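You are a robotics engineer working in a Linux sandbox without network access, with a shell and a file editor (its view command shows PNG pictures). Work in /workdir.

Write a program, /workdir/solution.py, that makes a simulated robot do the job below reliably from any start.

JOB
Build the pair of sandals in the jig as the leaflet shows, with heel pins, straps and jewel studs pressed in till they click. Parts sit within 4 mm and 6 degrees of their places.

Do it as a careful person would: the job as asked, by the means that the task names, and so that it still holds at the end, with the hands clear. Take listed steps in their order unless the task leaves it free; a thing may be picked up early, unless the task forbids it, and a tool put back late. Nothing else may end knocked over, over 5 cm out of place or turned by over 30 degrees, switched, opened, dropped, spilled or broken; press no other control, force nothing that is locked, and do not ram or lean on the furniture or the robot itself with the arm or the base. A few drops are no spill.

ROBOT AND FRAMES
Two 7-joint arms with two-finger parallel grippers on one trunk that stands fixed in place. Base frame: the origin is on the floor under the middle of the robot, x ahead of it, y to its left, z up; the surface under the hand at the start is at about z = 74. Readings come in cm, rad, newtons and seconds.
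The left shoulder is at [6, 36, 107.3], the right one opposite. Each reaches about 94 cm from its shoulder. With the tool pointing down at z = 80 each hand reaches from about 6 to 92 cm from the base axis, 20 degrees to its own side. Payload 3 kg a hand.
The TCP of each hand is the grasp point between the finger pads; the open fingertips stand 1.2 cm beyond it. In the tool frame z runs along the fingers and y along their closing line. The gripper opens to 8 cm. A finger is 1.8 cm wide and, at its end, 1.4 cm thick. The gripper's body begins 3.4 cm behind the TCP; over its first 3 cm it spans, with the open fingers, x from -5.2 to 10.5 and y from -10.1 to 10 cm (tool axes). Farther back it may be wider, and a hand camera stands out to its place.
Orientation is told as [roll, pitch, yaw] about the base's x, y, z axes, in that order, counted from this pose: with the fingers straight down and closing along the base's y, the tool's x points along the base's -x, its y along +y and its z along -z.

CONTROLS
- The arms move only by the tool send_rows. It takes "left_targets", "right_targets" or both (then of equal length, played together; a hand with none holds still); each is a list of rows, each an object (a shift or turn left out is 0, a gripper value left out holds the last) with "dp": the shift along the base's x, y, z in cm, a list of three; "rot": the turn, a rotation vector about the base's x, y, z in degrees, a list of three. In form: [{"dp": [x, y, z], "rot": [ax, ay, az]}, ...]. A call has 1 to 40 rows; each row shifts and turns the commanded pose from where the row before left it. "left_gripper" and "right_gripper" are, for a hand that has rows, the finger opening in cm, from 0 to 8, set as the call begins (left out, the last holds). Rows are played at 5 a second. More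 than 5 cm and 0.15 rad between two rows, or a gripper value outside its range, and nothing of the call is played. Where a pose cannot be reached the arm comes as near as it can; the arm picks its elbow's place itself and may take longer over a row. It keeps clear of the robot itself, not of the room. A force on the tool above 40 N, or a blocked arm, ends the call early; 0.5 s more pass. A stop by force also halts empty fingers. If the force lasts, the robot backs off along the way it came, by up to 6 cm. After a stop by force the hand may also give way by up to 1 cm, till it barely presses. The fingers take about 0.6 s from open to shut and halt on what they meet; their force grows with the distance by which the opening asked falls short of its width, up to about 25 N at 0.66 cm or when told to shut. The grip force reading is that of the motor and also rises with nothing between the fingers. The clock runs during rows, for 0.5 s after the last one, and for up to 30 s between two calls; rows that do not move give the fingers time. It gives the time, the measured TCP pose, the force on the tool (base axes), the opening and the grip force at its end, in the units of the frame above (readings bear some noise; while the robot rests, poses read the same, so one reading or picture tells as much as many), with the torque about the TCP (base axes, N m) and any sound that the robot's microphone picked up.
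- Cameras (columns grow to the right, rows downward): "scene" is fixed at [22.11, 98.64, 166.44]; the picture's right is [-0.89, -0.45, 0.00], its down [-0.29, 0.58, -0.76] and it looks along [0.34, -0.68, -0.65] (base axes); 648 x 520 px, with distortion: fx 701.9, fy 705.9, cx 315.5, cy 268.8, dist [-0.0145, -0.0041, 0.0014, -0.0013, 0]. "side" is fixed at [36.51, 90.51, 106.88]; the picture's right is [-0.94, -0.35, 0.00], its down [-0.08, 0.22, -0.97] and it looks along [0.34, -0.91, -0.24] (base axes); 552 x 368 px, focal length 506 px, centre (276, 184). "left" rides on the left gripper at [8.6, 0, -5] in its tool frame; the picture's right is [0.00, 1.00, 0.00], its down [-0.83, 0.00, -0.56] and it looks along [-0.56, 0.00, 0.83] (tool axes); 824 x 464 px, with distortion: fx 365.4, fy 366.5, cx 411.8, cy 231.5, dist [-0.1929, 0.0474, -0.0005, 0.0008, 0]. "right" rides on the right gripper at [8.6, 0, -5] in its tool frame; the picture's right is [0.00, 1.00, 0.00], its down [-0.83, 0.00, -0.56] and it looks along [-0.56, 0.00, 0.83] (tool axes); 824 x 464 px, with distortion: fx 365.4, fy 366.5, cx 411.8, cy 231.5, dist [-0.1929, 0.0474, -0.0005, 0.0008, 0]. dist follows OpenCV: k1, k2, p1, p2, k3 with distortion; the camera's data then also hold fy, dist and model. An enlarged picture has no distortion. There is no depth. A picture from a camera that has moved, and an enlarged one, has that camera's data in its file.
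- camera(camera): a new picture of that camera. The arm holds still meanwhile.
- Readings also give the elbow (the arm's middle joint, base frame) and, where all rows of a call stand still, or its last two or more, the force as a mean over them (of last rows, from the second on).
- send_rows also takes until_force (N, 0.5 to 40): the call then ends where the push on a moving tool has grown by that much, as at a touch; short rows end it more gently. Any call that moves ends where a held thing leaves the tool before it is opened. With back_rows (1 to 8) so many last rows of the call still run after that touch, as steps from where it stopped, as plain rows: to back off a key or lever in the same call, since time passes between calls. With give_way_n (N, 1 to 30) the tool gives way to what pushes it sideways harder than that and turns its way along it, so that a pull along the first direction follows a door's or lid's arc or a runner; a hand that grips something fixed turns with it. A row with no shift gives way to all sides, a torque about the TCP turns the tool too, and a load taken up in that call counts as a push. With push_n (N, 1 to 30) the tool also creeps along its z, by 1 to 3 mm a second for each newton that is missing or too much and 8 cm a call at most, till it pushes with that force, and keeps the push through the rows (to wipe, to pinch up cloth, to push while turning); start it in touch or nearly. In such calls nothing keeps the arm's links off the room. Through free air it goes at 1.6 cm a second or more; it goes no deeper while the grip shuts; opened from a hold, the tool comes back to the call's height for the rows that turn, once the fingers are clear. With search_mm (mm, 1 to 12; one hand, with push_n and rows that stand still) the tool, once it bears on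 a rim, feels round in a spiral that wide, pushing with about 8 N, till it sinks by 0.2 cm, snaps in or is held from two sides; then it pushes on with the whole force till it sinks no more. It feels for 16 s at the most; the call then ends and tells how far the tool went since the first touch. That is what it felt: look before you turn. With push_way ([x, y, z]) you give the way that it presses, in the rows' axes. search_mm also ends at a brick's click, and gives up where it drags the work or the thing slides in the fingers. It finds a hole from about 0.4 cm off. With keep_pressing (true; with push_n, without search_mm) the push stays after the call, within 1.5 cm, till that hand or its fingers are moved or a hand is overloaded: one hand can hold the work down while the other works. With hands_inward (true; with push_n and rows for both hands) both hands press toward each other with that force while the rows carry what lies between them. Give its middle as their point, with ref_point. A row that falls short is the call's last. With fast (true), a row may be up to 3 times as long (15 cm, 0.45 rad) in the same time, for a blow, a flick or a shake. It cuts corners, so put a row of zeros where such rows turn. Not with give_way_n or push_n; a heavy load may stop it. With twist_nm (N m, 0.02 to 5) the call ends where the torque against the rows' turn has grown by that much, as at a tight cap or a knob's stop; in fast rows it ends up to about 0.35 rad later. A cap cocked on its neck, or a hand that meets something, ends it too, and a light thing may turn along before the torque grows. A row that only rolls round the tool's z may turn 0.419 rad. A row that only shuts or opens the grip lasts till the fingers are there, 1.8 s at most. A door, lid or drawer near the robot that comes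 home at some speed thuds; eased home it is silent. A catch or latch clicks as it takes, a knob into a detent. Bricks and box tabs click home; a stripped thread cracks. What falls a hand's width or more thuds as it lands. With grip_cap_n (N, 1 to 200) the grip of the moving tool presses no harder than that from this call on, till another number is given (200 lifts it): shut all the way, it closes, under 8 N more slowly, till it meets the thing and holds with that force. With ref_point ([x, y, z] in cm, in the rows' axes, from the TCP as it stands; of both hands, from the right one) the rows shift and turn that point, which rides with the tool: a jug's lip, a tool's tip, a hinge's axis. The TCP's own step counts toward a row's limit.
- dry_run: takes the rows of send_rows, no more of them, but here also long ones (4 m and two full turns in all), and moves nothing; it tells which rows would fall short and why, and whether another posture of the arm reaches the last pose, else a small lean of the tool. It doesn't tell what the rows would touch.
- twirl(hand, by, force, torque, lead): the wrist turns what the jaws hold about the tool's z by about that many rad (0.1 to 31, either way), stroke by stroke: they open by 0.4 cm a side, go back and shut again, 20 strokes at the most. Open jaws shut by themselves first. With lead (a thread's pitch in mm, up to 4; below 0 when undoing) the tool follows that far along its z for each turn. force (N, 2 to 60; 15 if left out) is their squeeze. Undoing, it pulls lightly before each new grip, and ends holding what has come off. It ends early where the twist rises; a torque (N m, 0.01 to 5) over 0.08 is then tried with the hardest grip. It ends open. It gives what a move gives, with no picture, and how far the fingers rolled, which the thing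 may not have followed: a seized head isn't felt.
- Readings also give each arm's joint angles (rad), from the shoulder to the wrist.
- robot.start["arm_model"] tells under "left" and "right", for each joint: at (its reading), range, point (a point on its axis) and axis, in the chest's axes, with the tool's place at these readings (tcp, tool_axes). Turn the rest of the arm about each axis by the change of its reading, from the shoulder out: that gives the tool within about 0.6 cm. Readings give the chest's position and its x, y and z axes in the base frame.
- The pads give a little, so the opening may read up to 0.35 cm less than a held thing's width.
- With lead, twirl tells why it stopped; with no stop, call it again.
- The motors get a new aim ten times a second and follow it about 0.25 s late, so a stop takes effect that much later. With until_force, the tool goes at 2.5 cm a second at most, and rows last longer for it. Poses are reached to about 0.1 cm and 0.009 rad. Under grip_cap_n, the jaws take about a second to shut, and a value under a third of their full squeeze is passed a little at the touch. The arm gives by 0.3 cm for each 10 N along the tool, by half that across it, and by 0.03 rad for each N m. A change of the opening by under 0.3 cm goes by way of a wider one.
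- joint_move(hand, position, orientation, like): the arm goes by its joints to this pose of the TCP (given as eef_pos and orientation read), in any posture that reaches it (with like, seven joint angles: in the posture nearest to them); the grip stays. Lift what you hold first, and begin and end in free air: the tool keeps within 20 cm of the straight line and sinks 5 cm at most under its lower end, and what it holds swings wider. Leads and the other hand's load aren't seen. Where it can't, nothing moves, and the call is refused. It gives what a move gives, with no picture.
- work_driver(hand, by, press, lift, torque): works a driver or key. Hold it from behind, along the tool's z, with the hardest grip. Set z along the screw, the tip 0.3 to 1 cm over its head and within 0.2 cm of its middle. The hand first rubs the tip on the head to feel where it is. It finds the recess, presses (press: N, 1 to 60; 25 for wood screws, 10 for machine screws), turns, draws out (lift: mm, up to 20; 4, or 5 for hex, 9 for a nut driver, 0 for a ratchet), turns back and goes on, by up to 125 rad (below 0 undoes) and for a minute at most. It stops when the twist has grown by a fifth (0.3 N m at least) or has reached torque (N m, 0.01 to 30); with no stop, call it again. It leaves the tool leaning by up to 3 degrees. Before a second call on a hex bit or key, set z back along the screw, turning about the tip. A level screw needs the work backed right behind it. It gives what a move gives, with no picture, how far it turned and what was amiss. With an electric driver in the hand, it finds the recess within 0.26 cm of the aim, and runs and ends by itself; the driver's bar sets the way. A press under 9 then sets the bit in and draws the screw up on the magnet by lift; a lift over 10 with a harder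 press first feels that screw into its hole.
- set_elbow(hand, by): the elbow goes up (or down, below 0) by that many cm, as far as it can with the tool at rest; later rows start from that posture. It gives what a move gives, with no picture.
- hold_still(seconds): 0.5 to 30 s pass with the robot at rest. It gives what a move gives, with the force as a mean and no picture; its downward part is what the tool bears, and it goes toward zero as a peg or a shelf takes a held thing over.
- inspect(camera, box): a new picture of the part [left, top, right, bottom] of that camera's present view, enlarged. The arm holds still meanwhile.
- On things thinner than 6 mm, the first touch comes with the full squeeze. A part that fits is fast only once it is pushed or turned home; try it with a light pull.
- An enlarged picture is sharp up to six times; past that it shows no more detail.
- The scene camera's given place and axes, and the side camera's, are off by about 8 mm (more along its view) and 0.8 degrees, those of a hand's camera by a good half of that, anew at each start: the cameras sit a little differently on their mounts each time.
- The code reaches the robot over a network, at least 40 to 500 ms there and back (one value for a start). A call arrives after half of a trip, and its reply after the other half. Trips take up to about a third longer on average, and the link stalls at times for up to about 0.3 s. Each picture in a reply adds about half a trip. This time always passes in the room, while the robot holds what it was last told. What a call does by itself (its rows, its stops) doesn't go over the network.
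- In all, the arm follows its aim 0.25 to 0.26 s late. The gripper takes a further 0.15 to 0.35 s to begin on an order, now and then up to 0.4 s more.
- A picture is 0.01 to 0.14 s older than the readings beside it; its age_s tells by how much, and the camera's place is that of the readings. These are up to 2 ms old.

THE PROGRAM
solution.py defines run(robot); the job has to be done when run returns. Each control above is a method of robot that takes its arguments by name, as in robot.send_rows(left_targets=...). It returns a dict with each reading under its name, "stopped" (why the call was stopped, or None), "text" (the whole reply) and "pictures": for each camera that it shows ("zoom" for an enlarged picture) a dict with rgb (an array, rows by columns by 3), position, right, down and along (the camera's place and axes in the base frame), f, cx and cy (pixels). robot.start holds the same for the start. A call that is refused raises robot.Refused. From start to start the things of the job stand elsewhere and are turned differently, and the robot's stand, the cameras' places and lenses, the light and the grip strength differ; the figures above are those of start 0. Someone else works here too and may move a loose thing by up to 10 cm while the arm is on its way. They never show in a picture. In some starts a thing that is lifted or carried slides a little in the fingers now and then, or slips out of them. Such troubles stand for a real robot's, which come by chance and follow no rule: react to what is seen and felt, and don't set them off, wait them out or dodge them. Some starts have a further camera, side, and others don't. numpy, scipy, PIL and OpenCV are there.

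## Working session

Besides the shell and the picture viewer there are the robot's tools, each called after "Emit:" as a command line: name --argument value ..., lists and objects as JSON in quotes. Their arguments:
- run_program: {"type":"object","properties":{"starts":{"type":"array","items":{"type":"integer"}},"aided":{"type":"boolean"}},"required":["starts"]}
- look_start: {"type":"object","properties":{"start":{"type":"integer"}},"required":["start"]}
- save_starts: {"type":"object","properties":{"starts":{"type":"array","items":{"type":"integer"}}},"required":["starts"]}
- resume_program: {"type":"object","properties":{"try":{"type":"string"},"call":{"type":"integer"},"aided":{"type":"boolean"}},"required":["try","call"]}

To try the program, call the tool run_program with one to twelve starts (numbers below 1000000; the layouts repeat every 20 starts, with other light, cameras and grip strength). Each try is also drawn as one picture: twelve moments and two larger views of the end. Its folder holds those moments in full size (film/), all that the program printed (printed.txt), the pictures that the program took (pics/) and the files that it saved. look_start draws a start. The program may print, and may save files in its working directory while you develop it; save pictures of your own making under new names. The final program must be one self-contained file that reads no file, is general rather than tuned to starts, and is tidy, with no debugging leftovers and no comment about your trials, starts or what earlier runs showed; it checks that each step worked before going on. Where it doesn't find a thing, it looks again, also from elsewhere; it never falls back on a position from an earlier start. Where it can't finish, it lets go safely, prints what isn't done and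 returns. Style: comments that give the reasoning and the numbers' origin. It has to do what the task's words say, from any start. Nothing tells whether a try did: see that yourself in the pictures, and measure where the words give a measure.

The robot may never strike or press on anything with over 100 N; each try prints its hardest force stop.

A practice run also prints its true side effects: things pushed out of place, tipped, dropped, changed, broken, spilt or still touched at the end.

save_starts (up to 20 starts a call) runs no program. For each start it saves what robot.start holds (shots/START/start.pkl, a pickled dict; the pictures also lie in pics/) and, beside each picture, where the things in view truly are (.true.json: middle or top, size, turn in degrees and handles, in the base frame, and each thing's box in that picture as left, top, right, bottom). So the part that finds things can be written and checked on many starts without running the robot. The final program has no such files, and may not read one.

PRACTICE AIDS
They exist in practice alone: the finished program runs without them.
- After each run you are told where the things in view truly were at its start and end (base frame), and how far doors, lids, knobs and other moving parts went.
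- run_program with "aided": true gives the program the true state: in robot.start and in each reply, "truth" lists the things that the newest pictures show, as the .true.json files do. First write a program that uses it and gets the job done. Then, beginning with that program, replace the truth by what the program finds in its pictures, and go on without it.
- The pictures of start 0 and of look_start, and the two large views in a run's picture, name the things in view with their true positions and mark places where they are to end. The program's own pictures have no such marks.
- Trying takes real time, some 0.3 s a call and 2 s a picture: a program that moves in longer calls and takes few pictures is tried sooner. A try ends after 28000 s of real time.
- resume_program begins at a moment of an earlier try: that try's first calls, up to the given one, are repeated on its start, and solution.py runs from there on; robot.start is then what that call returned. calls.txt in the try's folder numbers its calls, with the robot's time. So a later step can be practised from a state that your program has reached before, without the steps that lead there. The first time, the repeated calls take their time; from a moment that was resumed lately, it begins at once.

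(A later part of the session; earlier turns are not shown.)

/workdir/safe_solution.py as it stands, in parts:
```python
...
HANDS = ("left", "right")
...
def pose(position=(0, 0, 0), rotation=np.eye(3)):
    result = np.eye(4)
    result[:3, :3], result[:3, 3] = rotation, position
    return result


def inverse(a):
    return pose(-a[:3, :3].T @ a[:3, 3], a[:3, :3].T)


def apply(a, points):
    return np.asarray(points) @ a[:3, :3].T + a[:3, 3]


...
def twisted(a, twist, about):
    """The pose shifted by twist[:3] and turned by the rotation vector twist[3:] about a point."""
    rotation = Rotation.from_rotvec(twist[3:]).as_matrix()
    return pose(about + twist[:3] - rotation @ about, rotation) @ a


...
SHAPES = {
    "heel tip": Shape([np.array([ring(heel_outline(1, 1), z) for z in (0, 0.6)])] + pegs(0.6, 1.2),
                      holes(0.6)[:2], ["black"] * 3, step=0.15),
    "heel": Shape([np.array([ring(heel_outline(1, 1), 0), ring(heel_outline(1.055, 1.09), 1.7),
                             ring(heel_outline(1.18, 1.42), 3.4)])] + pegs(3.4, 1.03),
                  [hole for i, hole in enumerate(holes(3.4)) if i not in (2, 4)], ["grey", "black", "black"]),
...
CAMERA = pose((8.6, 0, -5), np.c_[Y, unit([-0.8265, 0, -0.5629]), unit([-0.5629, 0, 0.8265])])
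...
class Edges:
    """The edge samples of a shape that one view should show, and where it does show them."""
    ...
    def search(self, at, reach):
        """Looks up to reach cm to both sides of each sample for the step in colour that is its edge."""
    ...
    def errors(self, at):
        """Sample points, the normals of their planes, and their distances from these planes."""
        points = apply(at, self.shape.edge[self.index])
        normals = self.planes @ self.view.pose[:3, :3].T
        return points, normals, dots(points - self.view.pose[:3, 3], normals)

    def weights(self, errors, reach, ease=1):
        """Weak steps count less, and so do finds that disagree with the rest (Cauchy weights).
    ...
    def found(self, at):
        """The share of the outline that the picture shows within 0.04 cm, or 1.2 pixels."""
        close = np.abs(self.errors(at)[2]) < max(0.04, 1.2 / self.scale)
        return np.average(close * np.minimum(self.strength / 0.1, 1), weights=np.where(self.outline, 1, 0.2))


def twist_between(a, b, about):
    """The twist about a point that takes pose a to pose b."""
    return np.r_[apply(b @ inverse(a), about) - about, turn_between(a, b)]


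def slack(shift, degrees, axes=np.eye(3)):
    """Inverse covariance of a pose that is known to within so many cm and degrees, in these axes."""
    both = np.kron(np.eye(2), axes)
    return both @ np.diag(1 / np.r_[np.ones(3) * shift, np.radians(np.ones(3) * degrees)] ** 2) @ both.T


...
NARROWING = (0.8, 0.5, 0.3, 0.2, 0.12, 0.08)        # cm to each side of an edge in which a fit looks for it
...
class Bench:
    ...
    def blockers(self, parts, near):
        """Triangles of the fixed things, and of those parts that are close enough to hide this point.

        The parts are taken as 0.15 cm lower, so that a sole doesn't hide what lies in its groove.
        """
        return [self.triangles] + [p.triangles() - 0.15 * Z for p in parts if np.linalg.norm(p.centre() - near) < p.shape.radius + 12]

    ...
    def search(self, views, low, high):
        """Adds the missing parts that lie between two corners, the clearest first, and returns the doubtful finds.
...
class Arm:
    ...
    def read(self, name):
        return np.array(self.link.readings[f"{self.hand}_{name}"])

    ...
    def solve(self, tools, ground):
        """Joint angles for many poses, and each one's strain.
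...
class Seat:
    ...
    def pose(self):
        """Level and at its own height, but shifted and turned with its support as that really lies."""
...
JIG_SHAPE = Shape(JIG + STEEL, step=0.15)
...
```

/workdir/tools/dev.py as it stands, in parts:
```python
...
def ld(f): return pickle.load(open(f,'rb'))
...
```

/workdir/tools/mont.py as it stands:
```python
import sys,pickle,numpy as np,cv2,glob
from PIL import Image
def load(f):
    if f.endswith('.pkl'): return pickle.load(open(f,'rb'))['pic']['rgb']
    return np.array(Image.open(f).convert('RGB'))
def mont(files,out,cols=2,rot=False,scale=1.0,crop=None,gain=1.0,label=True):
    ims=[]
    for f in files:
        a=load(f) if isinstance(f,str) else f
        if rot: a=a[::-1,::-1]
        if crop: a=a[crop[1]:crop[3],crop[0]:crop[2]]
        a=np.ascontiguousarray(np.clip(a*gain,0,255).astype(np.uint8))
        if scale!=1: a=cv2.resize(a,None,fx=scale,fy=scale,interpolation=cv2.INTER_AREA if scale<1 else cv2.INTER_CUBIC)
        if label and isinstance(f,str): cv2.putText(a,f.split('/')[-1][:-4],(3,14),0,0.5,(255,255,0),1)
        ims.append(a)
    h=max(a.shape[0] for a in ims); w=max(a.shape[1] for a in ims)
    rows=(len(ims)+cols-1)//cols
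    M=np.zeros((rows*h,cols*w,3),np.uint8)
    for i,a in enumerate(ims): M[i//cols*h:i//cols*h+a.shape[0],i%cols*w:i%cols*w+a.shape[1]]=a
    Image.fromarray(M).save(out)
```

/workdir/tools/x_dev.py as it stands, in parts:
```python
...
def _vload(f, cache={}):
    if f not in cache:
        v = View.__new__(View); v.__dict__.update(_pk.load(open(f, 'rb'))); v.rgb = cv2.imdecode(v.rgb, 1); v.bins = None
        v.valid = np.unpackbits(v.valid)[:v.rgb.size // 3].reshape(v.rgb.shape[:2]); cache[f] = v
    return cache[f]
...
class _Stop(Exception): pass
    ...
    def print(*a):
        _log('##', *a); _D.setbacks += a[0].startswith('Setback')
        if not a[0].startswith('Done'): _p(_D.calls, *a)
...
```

```bash
cd /workdir/tools; cat dev.py | head -60; cat ov.py; sed -n '/^class Edges/,/^def slack/p' ../src/c_vision.py
```

```text
import sys,pickle,glob,os,json,time
sys.path.insert(0,'/workdir/tools')
for _f in sorted(glob.glob('/workdir/src/*.py')): exec(compile(open(_f).read(),_f,'exec'))
from mont import mont
np.set_printoptions(precision=3,suppress=True,linewidth=200)
def mnt(x): return pose(x[:3],Rotation.from_rotvec(x[3:]).as_matrix())
def six(M): return np.r_[M[:3,3],np.degrees(Rotation.from_matrix(M[:3,:3]).as_rotvec())]
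def eul(M): return np.r_[M[:3,3],Rotation.from_matrix(M[:3,:3]).as_euler('xyz',degrees=True)].round(2)
def ld(f): return pickle.load(open(f,'rb'))
def draw(v,items,up=1,rot=True,crop=None,gain=1.2,blockers=()):
    im=np.clip(cv2.resize(v.rgb,None,fx=up,fy=up,interpolation=cv2.INTER_CUBIC)*float(gain),0,255).astype(np.uint8); P=[]
    cols=[(255,0,255),(0,255,255),(255,255,0),(255,60,60)]
    for k,(shape,at) in enumerate(items):
        e=Edges(v,shape,at,blockers,most=5000); p=(v.project(apply(at,shape.edge[e.index]))+0.5)*up-0.5; P.append(p)
        for q in p: cv2.circle(im,(int(round(q[0]*16)),int(round(q[1]*16))),10,cols[k%4],-1,cv2.LINE_AA,4)
    if crop:
        p=(v.project(apply(items[0][1],items[0][0].hull))+.5)*up-.5
        c=(p.min(0)+p.max(0))/2; w,h=crop; s=max(((p.max(0)-p.min(0))*1.4/[w,h]))
        M=np.array([[1/s,0,w/2-c[0]/s],[0,1/s,h/2-c[1]/s]]); im=cv2.warpAffine(im,M,(w,h),flags=cv2.INTER_AREA)
    return np.ascontiguousarray(im[::-1,::-1]) if rot else im
def survey_dir(s): return '/workdir/runs/%s_start%d/'%('007' if s<10 else '008',s)
_cal=ld('/workdir/view/cal.pkl') if os.path.exists('/workdir/view/cal.pkl') else {}
def survey(s):
    V=[]
    for h in HANDS:
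        b,m=_cal[s,h]
        for i in range(6):
            v=View(ld(survey_dir(s)+'%s%d.pkl'%(h[0].upper(),i))['pic'],h,m); v.name='%s%d'%(h[0].upper(),i)
            v.screens=v.local(apply(v.told@inverse(CAMERA),mesh(finger_solids(8)))); v.pose=inverse(b)@v.pose; V.append(v)
    return V
def ortho(v,xr,yr,z=0,res=.08,step=5):
    x=np.arange(xr[1],xr[0],-res); y=np.arange(yr[1],yr[0],-res); XX,YY=np.meshgrid(x,y,indexing='ij')
    P=np.stack([XX,YY,0*XX+z],-1); uv=v.project(P).astype(np.float32)
    a=np.clip(cv2.remap(v.rgb,uv[...,0],uv[...,1],cv2.INTER_LINEAR)*1.2*v.shows(P)[...,None],0,255).astype(np.uint8); g=a.copy()
    for t in np.arange(np.ceil(xr[0]/step)*step,xr[1],step):
        c=int((xr[1]-t)/res); cv2.line(g,(0,c),(len(y),c),(255,0,255),1); cv2.putText(a,'%g'%t,(2,c),0,.4,(255,255,0),1)
    for t in np.arange(np.ceil(yr[0]/step)*step,yr[1],step):
        c=int((yr[1]-t)/res); cv2.line(g,(c,0),(c,len(x)),(255,0,255),1); cv2.putText(a,'%g'%t,(c+2,12),0,.4,(255,255,0),1)
    return cv2.addWeighted(a,.7,g,.3,0)
TN={'heel tip':'heel tip','pegged heel':'heel','left slotted sole':'left sole','right slotted sole':'right sole','bent shank':'shank','left footbed':'left footbed','right footbed':'right footbed','padded heel pin':'pin','tall silver strap':'tall strap','low glitter strap':'low strap','jewel stud':'stud'}
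Y0=[2,-3,7,12,-3,7,7,2,12,7,-3,7,7,2,-3,-3,12,7,7,7]
def truth(s):
    seen={}
    for f in sorted(glob.glob(f'/workdir/shots/{s}/pics/*.true.json')+glob.glob(f'/workdir/shots/{s+20}/pics/*.true.json')):
        for t in json.load(open(f))['things']: seen[t['name'],tuple(np.round(t['centre'][:2]))]=(TN[t['name']],np.array(t['centre'])-[52.6,Y0[s%20],74],t['yaw'],t['tilt'])
    return list(seen.values())
old_survey=survey
def mkview(d):
    v=View.__new__(View); v.votes=None; v.cast=np.zeros(3); v.__dict__.update(d); v.bins=None; return v
def survey(s):
    f=sorted(glob.glob('/workdir/runs/*_start%d/survey.pkl'%s))
    V=[mkview(x) for x in ld(f[-1])['views']] if f else old_survey(s)
    for h in HANDS:
        own=[v for v in V if v.hand==h]
        for v in own: v.cast=np.zeros(3)
        c=np.median([v.off_colour() for v in own],0)
        for v in own: v.cast=c
    return V
def world(s):
    d=ld('/workdir/view/world%d.pkl'%s); B=Bench(); B.put_up(d['leaf']); B.parts=[Part(*p) for p in d['parts']]; return B
# usage: ov.py RUN pattern... : draws the saved overlays
from dev import *
exec(open('/workdir/tools/x_dev.py').read().split('_real_run')[0])
d=glob.glob('/workdir/runs/%s*'%sys.argv[1])[0]; ims=[]
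for pat in sys.argv[2:]:
    if pat[0]=='v': ims.append(draw(_vload(d+'/'+pat+'.pkl'),[])); continue
    for f in sorted(glob.glob(d+'/o*%s*.pkl'%pat)):
        vs,items=ld(f)
        for v in vs[:int(os.environ.get('NV',2))]:
            v=_vload(v); it=[(JIG_SHAPE if n=='jig' else SHAPES[n],at) for n,at in items]
            im=draw(v,it,blockers=[apply(a,s.triangles) for s,a in it]+[mesh(JIG+WOOD)]); cv2.putText(im,os.path.basename(f)[:-4]+' '+v.file[-8:-4],(5,22),0,.8,(255,255,0),2); ims.append(im)
mont(ims,'/workdir/view/a.png',int(os.environ.get('NC',2)))
print(len(ims))
class Edges:
    """The edge samples of a shape that one view should show, and where it does show them."""

    def __init__(self, view, shape, at, blockers=(), most=320):
        self.view, self.shape = view, shape
        sight = apply(inverse(at), view.pose[:3, 3]) - shape.edge
        front1, front2 = dots(sight, shape.normal1) > 0, dots(sight, shape.normal2) > 0
        wanted = (front1 != front2) | (front1 & shape.sharp)
        wanted &= np.abs(dots(unit(sight), shape.tangent)) < 0.93
        index = np.nonzero(wanted & view.shows(apply(at, shape.edge)))[0]
        self.wanted = shape.length[wanted].sum()
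        if len(index):
            lift = np.where(shape.mark[index], 0.25, 0.03)      # a hole's rim may lie down in a groove
            proud = shape.edge[index] + lift[:, None] * unit(shape.normal1[index] + shape.normal2[index])
            index = index[~view.hides(apply(at, proud), np.concatenate([apply(at, shape.triangles), *blockers]))]
        self.seen = shape.length[index].sum()
        self.index = index[::max(1, int(np.ceil(len(index) / most)))]
        self.contour = (front1 != front2)[self.index]
        self.outline = self.contour | shape.mark[self.index]
        # Across a contour, the way out of the shape lies between its two faces' normals.
        self.outward = (shape.normal1 + shape.normal2)[self.index]

    def search(self, at, reach):
        """Looks up to reach cm to both sides of each sample for the step in colour that is its edge."""
        view, steps = self.view, 8
        local = view.local(apply(at, self.shape.edge[self.index]))
        tangent = self.shape.tangent[self.index] @ at[:3, :3].T @ view.pose[:3, :3]
        pixels = view.pixels(local)
        along = unit(view.pixels(local + 0.01 * tangent) - pixels)
        across = along[:, ::-1] * [1, -1]
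        outward = view.pixels(local + 0.01 * self.outward @ at[:3, :3].T @ view.pose[:3, :3]) - pixels
        across *= np.where(dots(across, outward) < 0, -1, 1)[:, None]
        self.scale = view.f / np.median(local[:, 2])            # pixels to a cm
        step = max(0.8, reach * self.scale / steps)
        offsets = np.arange(-steps - 2, steps + 3) * step
        beside = min(1.5 * step + 1, 0.12 * self.scale)
        line = pixels[:, None] + offsets[:, None] * across[:, None]
        colours = sum(view.profiles(line + way * beside * along[:, None], step) for way in (-1, 0, 1)) / 3
        slope = np.sqrt((colours[:, 2:] - colours[:, :-2]) ** 2 @ np.ones(3))
        before, middle, after = slope[:, :-2], slope[:, 1:-1], slope[:, 2:]
        peak = (middle >= before) & (middle > after) & (middle > 0.035)
        nearness = np.exp(-0.5 * (np.arange(-steps, steps + 1) / (0.6 * steps)) ** 2)
        fitting = np.ones(middle.shape)
        if self.shape.paint and reach > 0.12:
            # In a wide search, favour a step that has the shape's own colour on its inner side only.
            gap = max(step, 2.0)
            inner, outer = (view.coat(self.shape.paint, pixels[:, None] + (offsets[2:-2, None] + way * gap) * across[:, None]) / 255
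                            for way in (-1, 1))
            fitting = np.where(self.contour[:, None], 0.25 + 0.75 * np.maximum(inner - outer, 0), 0.5)
        best = np.argmax(peak * np.minimum(middle, 0.6) ** 0.7 * nearness * fitting, axis=1)
        rows = np.arange(len(best))
        self.fitting = fitting[rows, best]
        b, m, a = before[rows, best], middle[rows, best], after[rows, best]
        offset = (best - steps + 0.5 * (b - a) / np.minimum(b - 2 * m + a, -1e-6) * peak[rows, best]) * step
        self.strength = m * peak[rows, best]
        # Each find is kept as the plane through the camera and the edge, in the camera's frame.
        found = (pixels + offset[:, None] * across - [view.cx, view.cy]) / view.f
        self.planes = unit(np.cross(np.c_[found, np.ones(len(found))], np.c_[along, np.zeros(len(found))]))

    def errors(self, at):
        """Sample points, the normals of their planes, and their distances from these planes."""
        points = apply(at, self.shape.edge[self.index])
        normals = self.planes @ self.view.pose[:3, :3].T
        return points, normals, dots(points - self.view.pose[:3, 3], normals)

    def weights(self, errors, reach, ease=1):
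        """Weak steps count less, and so do finds that disagree with the rest (Cauchy weights).

        A crease inside the outline is trusted only in a narrow search: in a wide one it is drawn to
        the stronger outline beside it. Neighbouring samples err alike, so a view counts as 40 at most.
        """
        spread = max(0.22 * reach, 0.6 / self.scale)
        trust = np.minimum(self.strength / 0.15, 1) * np.where(self.outline, 1, 0.15 if reach > 0.12 else 0.6)
        trust = trust * self.fitting * min(1, 40 / len(errors))
        return trust / (1 + (errors / spread / ease) ** 2) ** 2 / (spread + 0.01) ** 2

    def found(self, at):
        """The share of the outline that the picture shows within 0.04 cm, or 1.2 pixels."""
        close = np.abs(self.errors(at)[2]) < max(0.04, 1.2 / self.scale)
        return np.average(close * np.minimum(self.strength / 0.1, 1), weights=np.where(self.outline, 1, 0.2))


def twist_between(a, b, about):
    """The twist about a point that takes pose a to pose b."""
    return np.r_[apply(b @ inverse(a), about) - about, turn_between(a, b)]


def slack(shift, degrees, axes=np.eye(3)):
```

```bash
cd /workdir/tools; export OMP_NUM_THREADS=1 PYTHONPATH=$PYTHONPATH:/workdir/tools; cat > t_joint.py <<'EOF'
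from dev import *
exec(open('/workdir/tools/x_dev.py').read().split('_real_run')[0])
def joint(shapes, ats, views, knowns, blockers, cam=slack(0.3,0.3), reaches=NARROWING[3:]):
    """second view's pose is free"""
    starts=list(ats); ats=list(ats); v1=views[1]; p0=v1.pose.copy(); about=apply(ats[0],shapes[0].centre)
    K=np.zeros((18,18)); K[:6,:6],K[6:12,6:12],K[12:,12:]=knowns[0],knowns[1],cam
    for reach in reaches:
        finds=[(k,j,Edges(v,shapes[k],ats[k],blockers[k])) for k in (0,1) for j,v in enumerate(views)]
        finds=[f for f in finds if len(f[2].index)>8]
        for k,j,e in finds: e.search(ats[k],reach)
        for ease in (4,2,1.3,1):
            N=K.copy(); pull=K@np.r_[twist_between(starts[0],ats[0],about),twist_between(starts[1],ats[1],about),twist_between(p0,v1.pose,about)]
            for k,j,e in finds:
                pts,pl,err=e.errors(ats[k]); s=np.c_[pl,np.cross(pts-about,pl)]
                S=np.c_[s*(k==0),s*(k==1),-s*j]; W=S*e.weights(err,reach,ease)[:,None]; N+=W.T@S; pull+=W.T@err
            st=-np.linalg.solve(N,pull); ats=[twisted(ats[0],st[:6],about),twisted(ats[1],st[6:12],about)]; v1.pose=twisted(v1.pose,st[12:],about)
    sc=[(k,j,round(e.found(ats[k]),2)) for k,j,e in finds]
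    d=twist_between(p0,v1.pose,about); v1.pose=p0
    return ats,d,sc
def offset(names,ats,about=None):
    return (inverse(ats[1])@ats[0])
if __name__=='__main__':
  d=glob.glob('/workdir/runs/%s*'%sys.argv[1])[0]
  for pat in sys.argv[2:]:
    for f in sorted(glob.glob(d+'/o%s*_both.pkl'%pat)):
        vs,items=ld(f); vs=[_vload(v) for v in vs]; sh=[JIG_SHAPE if n=='jig' else SHAPES[n] for n,_ in items]; ats=[a for _,a in items]
        bl=[[apply(ats[1],sh[1].triangles)],[apply(ats[0],sh[0].triangles)]]
        new,dc,sc=joint(sh,ats,vs,[slack(.4,4),slack(.3,(0.3,0.3,1.5))],bl)
        c=apply(ats[0],sh[0].hull).mean(0); c[2]=apply(ats[0],sh[0].hull)[:,2].min()
        rel=twist_between(ats[0],new[0],c)-twist_between(ats[1],new[1],c)
        print(os.path.basename(f),items[0][0],'rel',rel[:3].round(2),np.degrees(rel[3:]).round(1),'cam',dc[:3].round(2),np.degrees(dc[3:]).round(2),[s[2] for s in sc])
EOF
python t_joint.py 026_start123 0
```

```text
o0167_both.pkl heel tip rel [-0.01  0.02 -0.01] [ 0.2 -0.1 -0.1] cam [0.01 0.06 0.03] [ 0.05  0.08 -0.  ] [np.float64(0.96), np.float64(0.78), np.float64(0.83), np.float64(0.8)]
o0173_both.pkl heel tip rel [-0.    0.04  0.01] [ 0.3 -0.3 -0.3] cam [0.06 0.04 0.06] [ 0.02  0.12 -0.02] [np.float64(0.96), np.float64(0.76), np.float64(0.79), np.float64(0.79)]
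o0179_both.pkl heel tip rel [-0.01  0.01 -0.  ] [ 0.3 -0.1  0.1] cam [0.01 0.05 0.03] [0.05 0.06 0.01] [np.float64(0.96), np.float64(0.77), np.float64(0.79), np.float64(0.85)]
o0187_both.pkl heel tip rel [0.   0.04 0.01] [ 0.3 -0.4 -0.2] cam [0.04 0.06 0.04] [0.03 0.07 0.01] [np.float64(0.97), np.float64(0.81), np.float64(0.84), np.float64(0.83)]
o0195_both.pkl heel tip rel [-0.01  0.03 -0.01] [ 0.3 -0.1  0.1] cam [0.01 0.05 0.05] [0.03 0.07 0.01] [np.float64(0.97), np.float64(0.77), np.float64(0.8), np.float64(0.81)]
o0216_both.pkl heel tip rel [0.03 0.   0.  ] [-0.6 -1.  -0.5] cam [ 0.07 -0.    0.03] [0.03 0.04 0.04] [np.float64(0.95), np.float64(0.71), np.float64(0.72), np.float64(0.46)]
o0223_both.pkl heel tip rel [ 0.02  0.   -0.01] [-0.6 -0.8 -0.3] cam [ 0.06 -0.02  0.02] [0.   0.06 0.  ] [np.float64(0.93), np.float64(0.69), np.float64(0.65), np.float64(0.48)]
o0231_both.pkl heel tip rel [ 0.03  0.01 -0.01] [-0.6 -0.8 -0.4] cam [ 0.08 -0.01  0.01] [0.   0.05 0.01] [np.float64(0.94), np.float64(0.72), np.float64(0.71), np.float64(0.48)]
o0237_both.pkl heel tip rel [ 0.03  0.01 -0.01] [-0.5 -1.  -0.4] cam [ 0.06 -0.03  0.04] [0.   0.05 0.  ] [np.float64(0.94), np.float64(0.71), np.float64(0.71), np.float64(0.48)]
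o0244_both.pkl heel tip rel [ 0.03  0.01 -0.01] [-0.6 -0.9 -0.4] cam [ 0.08 -0.02  0.02] [-0.01  0.05  0.03] [np.float64(0.93), np.float64(0.72), np.float64(0.72), np.float64(0.46)]
o0278_both.pkl heel tip rel [-0.01  0.    0.01] [-0.2  0.2 -0.3] cam [0.11 0.03 0.06] [0.07 0.03 0.06] [np.float64(0.98), np.float64(0.83), np.float64(0.83), np.float64(0.76)]
o0285_both.pkl heel tip rel [-0.01  0.02  0.  ] [ 0.   0.1 -0.4] cam [ 0.1  -0.    0.07] [0.09 0.02 0.02] [np.float64(0.97), np.float64(0.82), np.float64(0.83), np.float64(0.75)]
o0292_both.pkl heel tip rel [-0.01  0.01  0.01] [ 0.   0.1 -0.4] cam [0.1  0.01 0.06] [0.09 0.04 0.04] [np.float64(0.95), np.float64(0.83), np.float64(0.88), np.float64(0.79)]
o0298_both.pkl heel tip rel [-0.01  0.    0.03] [-0.9  0.7 -1.4] cam [ 0.05  0.1  -0.  ] [0.05 0.13 0.04] [np.float64(0.97), np.float64(0.83), np.float64(0.81), np.float64(0.77)]
o0306_both.pkl heel tip rel [-0.    0.02  0.01] [-0.1  0.1 -0.4] cam [0.08 0.04 0.04] [ 0.08  0.   -0.  ] [np.float64(0.98), np.float64(0.84), np.float64(0.82), np.float64(0.77)]
o0340_both.pkl heel tip rel [-0.01  0.01  0.01] [-0.1  0.3  0.2] cam [0.02 0.06 0.  ] [0.09 0.04 0.  ] [np.float64(0.98), np.float64(0.64), np.float64(0.87), np.float64(0.75)]
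o0363_both.pkl heel rel [-0.01 -0.   -0.02] [0.  0.  0.2] cam [-0.    0.01  0.03] [ 0.07 -0.06 -0.01] [np.float64(0.89), np.float64(0.74), np.float64(0.82), np.float64(0.98)]
o0369_both.pkl heel rel [-0.01  0.   -0.03] [ 0.1 -0.   0.3] cam [0.02 0.01 0.04] [ 0.05 -0.04 -0.01] [np.float64(0.89), np.float64(0.73), np.float64(0.82), np.float64(0.98)]
o0376_both.pkl heel rel [-0.    0.01 -0.03] [ 0.  -0.   0.2] cam [ 0.03 -0.01  0.04] [ 0.02 -0.02 -0.01] [np.float64(0.88), np.float64(0.73), np.float64(0.85), np.float64(0.93)]
o0400_both.pkl heel rel [ 0.01 -0.01  0.05] [-0.7 -0.2 -0.2] cam [ 0.01 -0.07  0.03] [-0.01 -0.02  0.  ] [np.float64(0.74), np.float64(0.89), np.float64(0.94), np.float64(0.85)]
o0423_both.pkl left sole rel [-0.03  0.04  0.01] [-0.1 -0.2 -0.1] cam [ 0.04 -0.06 -0.04] [-0.02 -0.12 -0.  ] [np.float64(0.94), np.float64(0.8), np.float64(0.69)]
o0444_both.pkl right sole rel [0.01 0.01 0.05] [ 0.3 -0.2 -0.1] cam [-0.02 -0.09 -0.03] [ 0.14 -0.13  0.01] [np.float64(0.95), np.float64(0.75), np.float64(0.67)]
o0511_both.pkl shank rel [0.03 0.03 0.  ] [0.2 0.1 0.1] cam [ 0.12 -0.08  0.06] [-0.11  0.08 -0.04] [np.float64(0.92), np.float64(0.78), np.float64(0.96), np.float64(0.91)]
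o0519_both.pkl shank rel [ 0.03  0.1  -0.02] [0.7 0.5 0.9] cam [ 0.12 -0.07  0.06] [-0.11  0.14 -0.05] [np.float64(0.9), np.float64(0.78), np.float64(0.95), np.float64(0.91)]
o0525_both.pkl shank rel [ 0.01  0.1  -0.02] [0.7 0.5 0.9] cam [ 0.09 -0.06  0.06] [-0.08  0.12 -0.06] [np.float64(0.91), np.float64(0.8), np.float64(0.92), np.float64(0.92)]
o0597_both.pkl shank rel [0.03 0.02 0.01] [0.1 0.1 0.3] cam [-0.02 -0.15  0.05] [ 0.01 -0.01 -0.  ] [np.float64(0.8), np.float64(0.99), np.float64(0.94), np.float64(0.83)]
o0618_both.pkl left footbed rel [-0.02 -0.08 -0.02] [-0.2  0.3 -0.2] cam [ 0.1  -0.12  0.07] [-0.05 -0.14 -0.02] [np.float64(0.83), np.float64(0.84), np.float64(0.78), np.float64(0.78)]
o0621_both.pkl left footbed rel [-0.02 -0.02  0.01] [-0.2  0.3 -0. ] cam [ 0.07 -0.08  0.09] [-0.01 -0.07  0.02] [np.float64(0.84), np.float64(0.97), np.float64(0.77)]
o0654_both.pkl right footbed rel [ 0.   -0.04  0.  ] [-0.   0.2 -0.2] cam [-0.04 -0.12  0.07] [ 0.02  0.   -0.03] [np.float64(0.83), np.float64(0.97), np.float64(0.81), np.float64(0.84)]
o0688_both.pkl pin rel [ 0.01 -0.    0.02] [-0.1 -0.1  0.1] cam [-0.07 -0.08  0.01] [-0.08  0.02 -0.07] [np.float64(0.86), np.float64(0.77), np.float64(1.0), np.float64(0.95)]
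o0741_both.pkl pin rel [-0.02 -0.01 -0.02] [ 0.  -0.1 -1.8] cam [-0.09  0.02 -0.07] [ 0.12 -0.15  0.04] [np.float64(1.0), np.float64(0.77), np.float64(1.0), np.float64(1.0)]
o0778_both.pkl tall strap rel [-0.   -0.    0.03] [-0.3 -0.1 -0. ] cam [-0.02 -0.04 -0.07] [-0.01 -0.01  0.05] [np.float64(0.94), np.float64(0.7), np.float64(1.0), np.float64(0.91)]
o0781_both.pkl tall strap rel [ 0.02 -0.    0.02] [-0.2 -0.6  0. ] cam [-0.02 -0.   -0.07] [-0.01 -0.02  0.05] [np.float64(0.89), np.float64(0.69), np.float64(1.0), np.float64(0.9)]
o0805_both.pkl tall strap rel [ 0.04  0.01 -0.03] [ 0.1 -0.2 -0. ] cam [ 0.03  0.06 -0.01] [ 0.04 -0.04 -0.04] [np.float64(0.92), np.float64(0.86), np.float64(1.0), np.float64(0.77)]
o0811_both.pkl tall strap rel [ 0.04  0.   -0.03] [ 0.1 -0.3 -0. ] cam [0.04 0.05 0.  ] [ 0.04 -0.04 -0.05] [np.float64(0.93), np.float64(0.82), np.float64(1.0), np.float64(0.74)]
o0817_both.pkl tall strap rel [ 0.04  0.   -0.03] [ 0.  -0.3 -0. ] cam [ 0.03  0.06 -0.  ] [ 0.06 -0.05 -0.04] [np.float64(0.92), np.float64(0.81), np.float64(0.99), np.float64(0.75)]
o0825_both.pkl tall strap rel [ 0.04  0.   -0.03] [ 0.  -0.2 -0. ] cam [ 0.05  0.05 -0.01] [ 0.04 -0.06 -0.05] [np.float64(0.91), np.float64(0.84), np.float64(1.0), np.float64(0.76)]
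o0832_both.pkl tall strap rel [ 0.03  0.01 -0.02] [ 0.2 -0.2 -0.1] cam [ 0.04  0.03 -0.  ] [ 0.03 -0.04 -0.05] [np.float64(0.92), np.float64(0.83), np.float64(1.0), np.float64(0.79)]
```

```bash
cd /workdir/tools; export OMP_NUM_THREADS=1 PYTHONPATH=$PYTHONPATH:/workdir/tools; python - <<'EOF'
from dev import *
exec(open('/workdir/tools/x_dev.py').read().split('_real_run')[0])
for run in ('026_start123','026_start130'):
    d=ld(sorted(glob.glob('/workdir/runs/%s/ck*.pkl'%run))[-1])
    for a in d['arms']:
        o=np.array(a['offsets']); o[:,3:]=np.degrees(o[:,3:])
        print(run,len(o),'median',np.median(o,0),'std',o.std(0))
        if run.endswith('123'): print(o[-12:].round(2))
EOF
```

```text
026_start123 127 median [ 0.08 -0.09 -0.19 -0.05 -0.05  0.03] std [0.13 0.12 0.06 0.05 0.05 0.05]
[[ 0.04  0.11 -0.22 -0.12 -0.12 -0.07]
 [ 0.01  0.14 -0.2  -0.03 -0.06  0.03]
 [-0.14 -0.06 -0.21 -0.   -0.09  0.06]
 [-0.13 -0.02 -0.21 -0.1  -0.09  0.02]
 [-0.11 -0.04 -0.22 -0.05 -0.08  0.05]
 [ 0.16 -0.18 -0.16 -0.03 -0.03  0.03]
 [ 0.13 -0.15 -0.19 -0.07 -0.01 -0.05]
 [ 0.17 -0.03 -0.19 -0.03  0.02  0.04]
 [ 0.23 -0.03 -0.19 -0.13 -0.01  0.04]
 [ 0.2  -0.03 -0.22 -0.09 -0.01  0.02]
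 [ 0.21 -0.02 -0.21 -0.03 -0.05  0.05]
 [ 0.21 -0.06 -0.22 -0.11 -0.02  0.05]]
026_start123 101 median [-0.02  0.12 -0.04 -0.07 -0.06  0.02] std [0.02 0.03 0.02 0.05 0.05 0.05]
[[-0.04  0.16 -0.04 -0.06 -0.1  -0.02]
 [ 0.03  0.05 -0.04 -0.06 -0.14 -0.17]
 [ 0.02  0.11 -0.05 -0.1  -0.12  0.06]
 [-0.    0.11 -0.06 -0.13 -0.11  0.05]
 [-0.05  0.08 -0.04 -0.05 -0.04 -0.05]
 [-0.05  0.11 -0.04 -0.06 -0.04  0.04]
 [-0.04  0.11 -0.04 -0.06 -0.04  0.04]
 [-0.01  0.1  -0.07 -0.08 -0.02  0.07]
 [-0.    0.11 -0.06 -0.04 -0.1  -0.01]
 [-0.    0.11 -0.07 -0.04 -0.1  -0.01]
 [-0.    0.11 -0.07 -0.04 -0.1  -0.01]
 [-0.    0.11 -0.06 -0.04 -0.1  -0.01]]
026_start130 90 median [ 0.04 -0.01  0.06  0.07  0.03 -0.01] std [0.02 0.03 0.03 0.04 0.05 0.04]
026_start130 80 median [-0.07  0.11 -0.02  0.05  0.03 -0.02] std [0.03 0.03 0.02 0.05 0.05 0.05]
```

```bash
cd /workdir/tools; export OMP_NUM_THREADS=1 PYTHONPATH=$PYTHONPATH:/workdir/tools; grep -n "^CAMERA" -B3 -A2 ../src/*.py; cat > t_off.py <<'EOF'
from dev import *
out={}
for r in sorted(glob.glob('/workdir/runs/02[2346]*')):
    d=ld(sorted(glob.glob(r+'/ck*.pkl'))[-1]); T={'left':[],'right':[]}
    for f in sorted(glob.glob(r+'/v*.pkl')):
        v=ld(f); T[v['hand']].append(v['told']@inverse(CAMERA))
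    for h,a in zip(HANDS,d['arms']):
        o=np.array(a['offsets'])[1:]; t=np.array(T[h][:len(o)]); o=o[:len(t)]; out[r[-12:],h]=(t,o)
        A=np.concatenate([np.tile(np.eye(3),(len(t),1,1)),t[:,:3,:3]],2).reshape(-1,6)
        s=''
        for y in (o[:,:3],np.degrees(o[:,3:])):
            x=np.linalg.solve(A.T@A+0.05*np.eye(6),A.T@y.ravel()); s+=' b %s c %s std %s res %s |'%(x[:3].round(2),x[3:].round(2),y.std(0).round(2),(y.ravel()-A@x).reshape(-1,3).std(0).round(3))
            break
        print(r[-12:],h[0],len(o),s)
pickle.dump(out,open('/workdir/view/offs.pkl','wb'))
EOF
python t_off.py
```

```text
../src/b_models.py-159-# ---------------------------------------------------------------- the hand (tool frame)
../src/b_models.py-160-
../src/b_models.py-161-TOOL_DOWN = np.diag([-1.0, 1, -1])
../src/b_models.py:162:CAMERA = pose((8.6, 0, -5), np.c_[Y, unit([-0.8265, 0, -0.5629]), unit([-0.5629, 0, 0.8265])])
../src/b_models.py-163-FINGERTIP = 1.25
../src/b_models.py-164-
/022_start50 l 105  b [-0.02  0.04  0.02] c [ 0.02  0.01 -0.04] std [0.03 0.03 0.02] res [0.017 0.021 0.021] |
/022_start50 r 99  b [-0.08 -0.11 -0.05] c [ 0.03  0.01 -0.03] std [0.03 0.04 0.02] res [0.019 0.027 0.02 ] |
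/022_start51 l 210  b [-0.01  0.04  0.03] c [ 0.02 -0.   -0.04] std [0.03 0.03 0.02] res [0.017 0.02  0.02 ] |
/022_start51 r 193  b [-0.08 -0.11 -0.05] c [ 0.03 -0.   -0.03] std [0.03 0.03 0.02] res [0.018 0.023 0.022] |
/022_start52 l 117  b [-0.04 -0.03  0.06] c [0.02 0.01 0.03] std [0.05 0.05 0.03] res [0.051 0.052 0.028] |
/022_start52 r 104  b [ 0.14  0.   -0.05] c [-0.   -0.   -0.02] std [0.03 0.04 0.02] res [0.03  0.036 0.025] |
/022_start54 l 155  b [-0.    0.05  0.03] c [ 0.02 -0.   -0.04] std [0.03 0.03 0.02] res [0.019 0.02  0.02 ] |
/022_start54 r 151  b [-0.09 -0.11 -0.06] c [ 0.03 -0.01 -0.04] std [0.03 0.03 0.02] res [0.022 0.022 0.019] |
/023_start57 l 110  b [0.01 0.04 0.02] c [ 0.02  0.02 -0.04] std [0.03 0.03 0.02] res [0.019 0.016 0.018] |
/023_start57 r 122  b [-0.11 -0.08 -0.06] c [ 0.02  0.02 -0.04] std [0.03 0.03 0.02] res [0.017 0.022 0.02 ] |
/023_start58 l 125  b [ 0.04 -0.03  0.02] c [ 0.13 -0.01  0.03] std [0.1  0.07 0.04] res [0.02  0.02  0.018] |
/023_start58 r 113  b [-0.03  0.14 -0.06] c [ 0.02 -0.   -0.04] std [0.03 0.03 0.02] res [0.022 0.019 0.014] |
/023_start63 l 116  b [-0.03  0.02  0.04] c [ 0.02 -0.01 -0.03] std [0.03 0.03 0.02] res [0.019 0.019 0.021] |
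/023_start63 r 90  b [ 0.05 -0.11 -0.06] c [ 0.02 -0.01 -0.05] std [0.03 0.04 0.02] res [0.019 0.024 0.024] |
/023_start65 l 115  b [-0.04 -0.02  0.03] c [ 0.02 -0.   -0.04] std [0.02 0.03 0.02] res [0.017 0.018 0.018] |
/023_start65 r 113  b [ 0.13 -0.06 -0.05] c [ 0.03  0.   -0.03] std [0.03 0.03 0.02] res [0.017 0.019 0.021] |
/023_start68 l 105  b [0.   0.04 0.03] c [ 0.02 -0.   -0.04] std [0.02 0.03 0.02] res [0.017 0.017 0.018] |
/023_start68 r 92  b [-0.09 -0.07 -0.04] c [ 0.16 -0.01  0.06] std [0.1  0.08 0.05] res [0.018 0.018 0.019] |
/023_start71 l 78  b [-0.05  0.03  0.01] c [ 0.02  0.01 -0.06] std [0.03 0.02 0.02] res [0.019 0.016 0.016] |
/023_start71 r 54  b [ 0.02 -0.16 -0.08] c [ 0.02  0.01 -0.04] std [0.03 0.03 0.02] res [0.018 0.019 0.017] |
/024_start67 l 97  b [-0.01  0.04  0.02] c [ 0.02 -0.   -0.04] std [0.02 0.03 0.02] res [0.018 0.021 0.019] |
/024_start67 r 105  b [-0.05 -0.1  -0.05] c [ 0.02  0.   -0.04] std [0.03 0.03 0.02] res [0.019 0.02  0.023] |
/024_start69 l 82  b [-0.05  0.01  0.02] c [ 0.02  0.01 -0.06] std [0.03 0.03 0.02] res [0.019 0.022 0.019] |
/024_start69 r 80  b [ 0.08 -0.12 -0.06] c [ 0.02  0.01 -0.04] std [0.03 0.03 0.02] res [0.019 0.019 0.018] |
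/024_start74 l 89  b [-0.03  0.02  0.02] c [ 0.02  0.01 -0.05] std [0.03 0.02 0.02] res [0.018 0.016 0.018] |
/024_start74 r 94  b [ 0.02 -0.1  -0.05] c [ 0.02  0.   -0.04] std [0.03 0.03 0.02] res [0.017 0.019 0.019] |
/024_start91 l 100  b [-0.02 -0.06  0.03] c [ 0.02  0.   -0.04] std [0.03 0.03 0.02] res [0.018 0.017 0.023] |
/024_start91 r 88  b [ 0.13  0.08 -0.07] c [ 0.03  0.   -0.04] std [0.03 0.03 0.02] res [0.021 0.021 0.02 ] |
026_start122 l 92  b [ 0.04 -0.    0.03] c [ 0.02  0.   -0.03] std [0.02 0.03 0.02] res [0.016 0.024 0.018] |
026_start122 r 91  b [-0.05  0.09 -0.07] c [ 0.02  0.   -0.06] std [0.03 0.04 0.02] res [0.018 0.024 0.02 ] |
026_start123 l 126  b [ 0.04 -0.04  0.02] c [-0.16  0.01  0.22] std [0.13 0.12 0.06] res [0.019 0.02  0.02 ] |
026_start123 r 100  b [-0.01  0.14 -0.06] c [ 0.02  0.01 -0.03] std [0.03 0.03 0.02] res [0.024 0.027 0.018] |
026_start124 l 86  b [0.04 0.   0.02] c [ 0.02  0.   -0.04] std [0.03 0.03 0.02] res [0.019 0.019 0.02 ] |
026_start124 r 103  b [-0.1   0.09 -0.05] c [ 0.02 -0.   -0.04] std [0.03 0.03 0.02] res [0.019 0.023 0.02 ] |
026_start125 l 105  b [-0.03 -0.02  0.02] c [ 0.02  0.   -0.04] std [0.02 0.03 0.02] res [0.018 0.019 0.021] |
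026_start125 r 84  b [ 0.11  0.   -0.06] c [ 0.02  0.01 -0.06] std [0.03 0.04 0.02] res [0.015 0.023 0.018] |
026_start126 l 95  b [-0.04 -0.03  0.03] c [ 0.02  0.01 -0.05] std [0.03 0.03 0.02] res [0.016 0.021 0.021] |
026_start126 r 105  b [ 0.16 -0.03 -0.07] c [ 0.02  0.01 -0.05] std [0.03 0.03 0.02] res [0.018 0.021 0.022] |
026_start128 l 125  b [ 0.03 -0.03  0.03] c [ 0.02  0.01 -0.03] std [0.03 0.03 0.02] res [0.02  0.025 0.02 ] |
026_start128 r 82  b [-0.02  0.11 -0.06] c [ 0.02  0.01 -0.04] std [0.03 0.03 0.03] res [0.021 0.022 0.022] |
026_start130 l 89  b [ 0.04 -0.01  0.03] c [ 0.02  0.   -0.04] std [0.02 0.03 0.03] res [0.015 0.021 0.023] |
026_start130 r 79  b [-0.07  0.12 -0.06] c [ 0.02 -0.   -0.05] std [0.02 0.03 0.02] res [0.018 0.024 0.022] |
```

```bash
cd /workdir/tools; export OMP_NUM_THREADS=1 PYTHONPATH=$PYTHONPATH:/workdir/tools; python - <<'EOF'
from dev import *
s=ld('/workdir/runs/026_start123/start.pkl')
print([k for k in s]); print(s['text'][:900]); print({k:v for k,v in s['pictures']['left'].items() if k!='rgb'})
print(s['arm_model']['left']['tcp'], s['left_eef_pos'])
O=ld('/workdir/view/offs.pkl')
t,o=O['/022_start52','left']
A=np.concatenate([np.tile(np.eye(3),(len(t),1,1)),t[:,:3,:3]],2); x=np.linalg.lstsq(A.reshape(-1,6),o[:,:3].ravel(),rcond=None)[0]; r=o[:,:3]-A@x
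print([(i,r[i].round(2)) for i in np.nonzero(np.abs(r).max(1)>0.08)[0]])
for k in (('026_start123','left'),('/023_start58','left'),('/023_start68','right'),('026_start130','left')):
    t,o=O[k]; A=np.concatenate([np.tile(np.eye(3),(len(t),1,1)),t[:,:3,:3]],2)
    for n in (11,len(t)):
        a=A[:n].reshape(-1,6); print(k,n,np.linalg.solve(a.T@a+0.01*np.eye(6),a.T@o[:n,:3].ravel()).round(2),np.linalg.solve(a.T@a+0.01*np.eye(6),a.T@np.degrees(o[:n,3:]).ravel()).round(2), np.linalg.svd(a)[1].round(2))
EOF
sed -n '/^class View/,/def local/p' ../src/a_base.py ../src/c_vision.py | head -50; grep -n "CAMERA" ../src/*.py | cut -c1-150
```

```text
['stopped', 'text', 'time_s', 'left_eef_pos', 'left_orientation', 'left_wrist_force', 'left_ft_torque', 'left_opening', 'left_gripper_force', 'left_joint angles', 'left_elbow', 'right_eef_pos', 'right_orientation', 'right_wrist_force', 'right_ft_torque', 'right_opening', 'right_gripper_force', 'right_joint angles', 'right_elbow', 'chest position', 'chest axes', 'truth', 'pictures', 'arm_model']
time_s: 0.0
left_eef_pos: [45.92, 24.66, 106.78]
left_orientation: [0.0, 0.0, 0.0]
left_wrist_force: [0.6, -0.3, -0.2]
left_ft_torque: [-0.01, -0.01, 0.0]
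left_opening: 7.99
left_gripper_force: 0.0
left_joint angles: [0.113, -0.403, 0.155, 2.494, 0.07, 1.047, 0.222]
left_elbow: [0.85, 35.01, 139.65]
right_eef_pos: [56.81, -15.65, 103.38]
right_orientation: [0.0, 0.0, 0.0]
right_wrist_force: [0.6, 0.3, -0.2]
right_ft_torque: [-0.02, -0.03, -0.02]
right_opening: 8.0
right_gripper_force: 0.1
right_joint angles: [0.3, 0.037, 0.08, 2.124, -0.003, 0.981, 0.384]
right_elbow: [14.79, -32.57, 138.6]
chest position: [-0.0, 0.0, 107.3]
chest axes: [[1.0, 0.0004, 0.0], [-0.0004, 1.0, 0.0], [0.0, 0.0, 1.0]]
{'position': array([ 37.51,  24.62, 111.6 ]), 'right': array([-0.001,  1.   , -0.001]), 'down': array([0.826, 0.002, 0.563]), 'along': array([ 0.563, -0.   , -0.826]), 'f': 365.4, 'cx': 411.8, 'cy': 231.5, 'fy': 366.5, 'dist': array([-0.193,  0.047, -0.001,  0.001,  0.   ]), 'model': 'radial', 'age_s': 0.033}
[45.92, 24.63, -0.49] [45.92, 24.66, 106.78]
[(np.int64(0), array([-0.09, -0.03,  0.04])), (np.int64(9), array([ 0.  , -0.09, -0.01])), (np.int64(15), array([-0.09, -0.05, -0.02])), (np.int64(20), array([ 0.04, -0.13, -0.02])), (np.int64(22), array([ 0.01, -0.12, -0.01])), (np.int64(25), array([-0.09,  0.05, -0.01])), (np.int64(26), array([ 0.01, -0.1 , -0.  ])), (np.int64(27), array([-0.01, -0.11,  0.01])), (np.int64(29), array([-0.11, -0.02, -0.  ])), (np.int64(30), array([-0.09, -0.01,  0.  ])), (np.int64(33), array([ 0.1 ,  0.06, -0.01])), (np.int64(34), array([0.08, 0.01, 0.01])), (np.int64(47), array([ 0.05, -0.08,  0.05])), (np.int64(54), array([ 0.04,  0.1 , -0.02])), (np.int64(55), array([ 0.09, -0.08, -0.02])), (np.int64(59), array([-0.01, -0.1 ,  0.01])), (np.int64(60), array([ 0.  , -0.09,  0.01])), (np.int64(61), array([-0.08, -0.04,  0.01])), (np.int64(76), array([ 0.08, -0.01,  0.01])), (np.int64(83), array([-0.09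,  0.  ,  0.01])), (np.int64(91), array([-0.04,  0.09, -0.07])), (np.int64(94), array([ 0.08, -0.06,  0.  ])), (np.int64(96), array([ 0.09, -0.03, -0.02])), (np.int64(107), array([-0.05,  0.13, -0.06]))]
('026_start123', 'left') 11 [ 0.06 -0.03 -0.03 -0.15  0.    0.16] [-0.07 -0.07  0.08 -0.02  0.04  0.05] [4.68 4.23 4.23 2.03 2.02 0.24]
('026_start123', 'left') 126 [ 0.04 -0.04  0.02 -0.16  0.01  0.22] [-0.06 -0.05  0.03 -0.    0.04 -0.  ] [15.7  13.02 12.93  9.2   9.08  2.31]
('/023_start58', 'left') 11 [ 0.04 -0.04 -0.02  0.14  0.   -0.01] [-0.01 -0.    0.09 -0.01  0.03  0.1 ] [4.68 4.23 4.23 2.03 2.02 0.24]
('/023_start58', 'left') 125 [ 0.04 -0.03  0.02  0.13 -0.01  0.03] [-0.02 -0.01 -0.04 -0.    0.04 -0.01] [15.6  12.31 12.18 10.09  9.92  2.57]
('/023_start68', 'right') 11 [-0.09 -0.08 -0.05  0.16 -0.    0.05] [ 0.04  0.05  0.02 -0.    0.03  0.06] [4.68 4.23 4.23 2.03 2.02 0.24]
('/023_start68', 'right') 92 [-0.09 -0.07 -0.04  0.16 -0.01  0.06] [ 0.03  0.05 -0.07 -0.01  0.04 -0.03] [13.38 11.61 11.48  7.22  7.01  2.23]
('026_start130', 'left') 11 [ 0.05 -0.    0.04  0.03 -0.   -0.03] [0.04 0.02 0.03 0.   0.03 0.02] [4.68 4.23 4.23 2.03 2.02 0.24]
('026_start130', 'left') 89 [ 0.04 -0.01  0.03  0.02  0.   -0.04] [0.06 0.02 0.01 0.01 0.04 0.02] [13.1  10.67 10.52  8.21  8.01  2.54]
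class View:
    """A pinhole picture and where it was taken from."""

    def __init__(self, picture, hand=None, mount=np.eye(4), cast=np.zeros(3)):
        self.hand, self.cast = hand, cast
        self.f, self.cx, self.cy = picture["f"], picture["cx"], picture["cy"]
        self.rgb = picture["rgb"]
        self.valid = np.ones(self.rgb.shape[:2], np.uint8)
        if "dist" in picture:
            self.straighten(picture)
        u, _, vt = np.linalg.svd(np.array([picture["right"], picture["down"], picture["along"]]).T)
        self.told = pose(picture["position"], u @ vt)
        self.pose = self.told @ mount
        self.screens = np.zeros((0, 3, 3))      # triangles, in the camera's frame, that block its sight
        self.levels, self.bins, self.votes = {}, None, None

    def straighten(self, picture):
        """Takes the lens's distortion out; the picture grows so as to keep its corners."""
        height, width = self.rgb.shape[:2]
        size = (int(width * 1.25), int(height * 1.2))
        old = np.array([[self.f, 0, self.cx], [0, picture["fy"], self.cy], [0, 0, 1]])
        self.cx, self.cy = size[0] / 2, size[1] / 2
        new = np.array([[self.f, 0, self.cx], [0, self.f, self.cy], [0, 0, 1]])
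        maps = cv2.initUndistortRectifyMap(old, np.array(picture["dist"]), None, new, size, cv2.CV_32FC1)
        self.rgb = cv2.remap(self.rgb, *maps, cv2.INTER_CUBIC, borderMode=cv2.BORDER_REPLICATE)
        self.valid = cv2.erode(cv2.remap(self.valid, *maps, cv2.INTER_NEAREST), np.ones((5, 5)))

    def local(self, points):
../src/b_models.py:162:CAMERA = pose((8.6, 0, -5), np.c_[Y, unit([-0.8265, 0, -0.5629]), unit([-0.5629, 0, 0.8265])])
../src/c_vision.py:317:            tool = view.told @ inverse(CAMERA)
../src/e_arm.py:80:    return pose(target - distance * sight - rotation @ CAMERA[:3, 3], rotation)
../src/e_arm.py:153:        self.offsets.append(twist_between(self.pictured, view.told @ inverse(CAMERA), self.pictured[:3, 3]))
../src/e_arm.py:181:        self.eye.pose = tool @ CAMERA
../src/e_arm.py:186:        local = apply(inverse(self.tool() @ CAMERA @ self.mount), points)
../src/g_cell.py:122:            sights, fresh = unit((target - (tools @ CAMERA)[:, :3, 3]) * axes), 0.87        # the sine of 60 degrees
../src/h_work.py:209:        self.take_vantage(self.other(arm), wanted, blockers, [(arm.tool() @ CAMERA)[:3, 3]], (32, 40), (45, 57, 68), (1, 1, 0))
```

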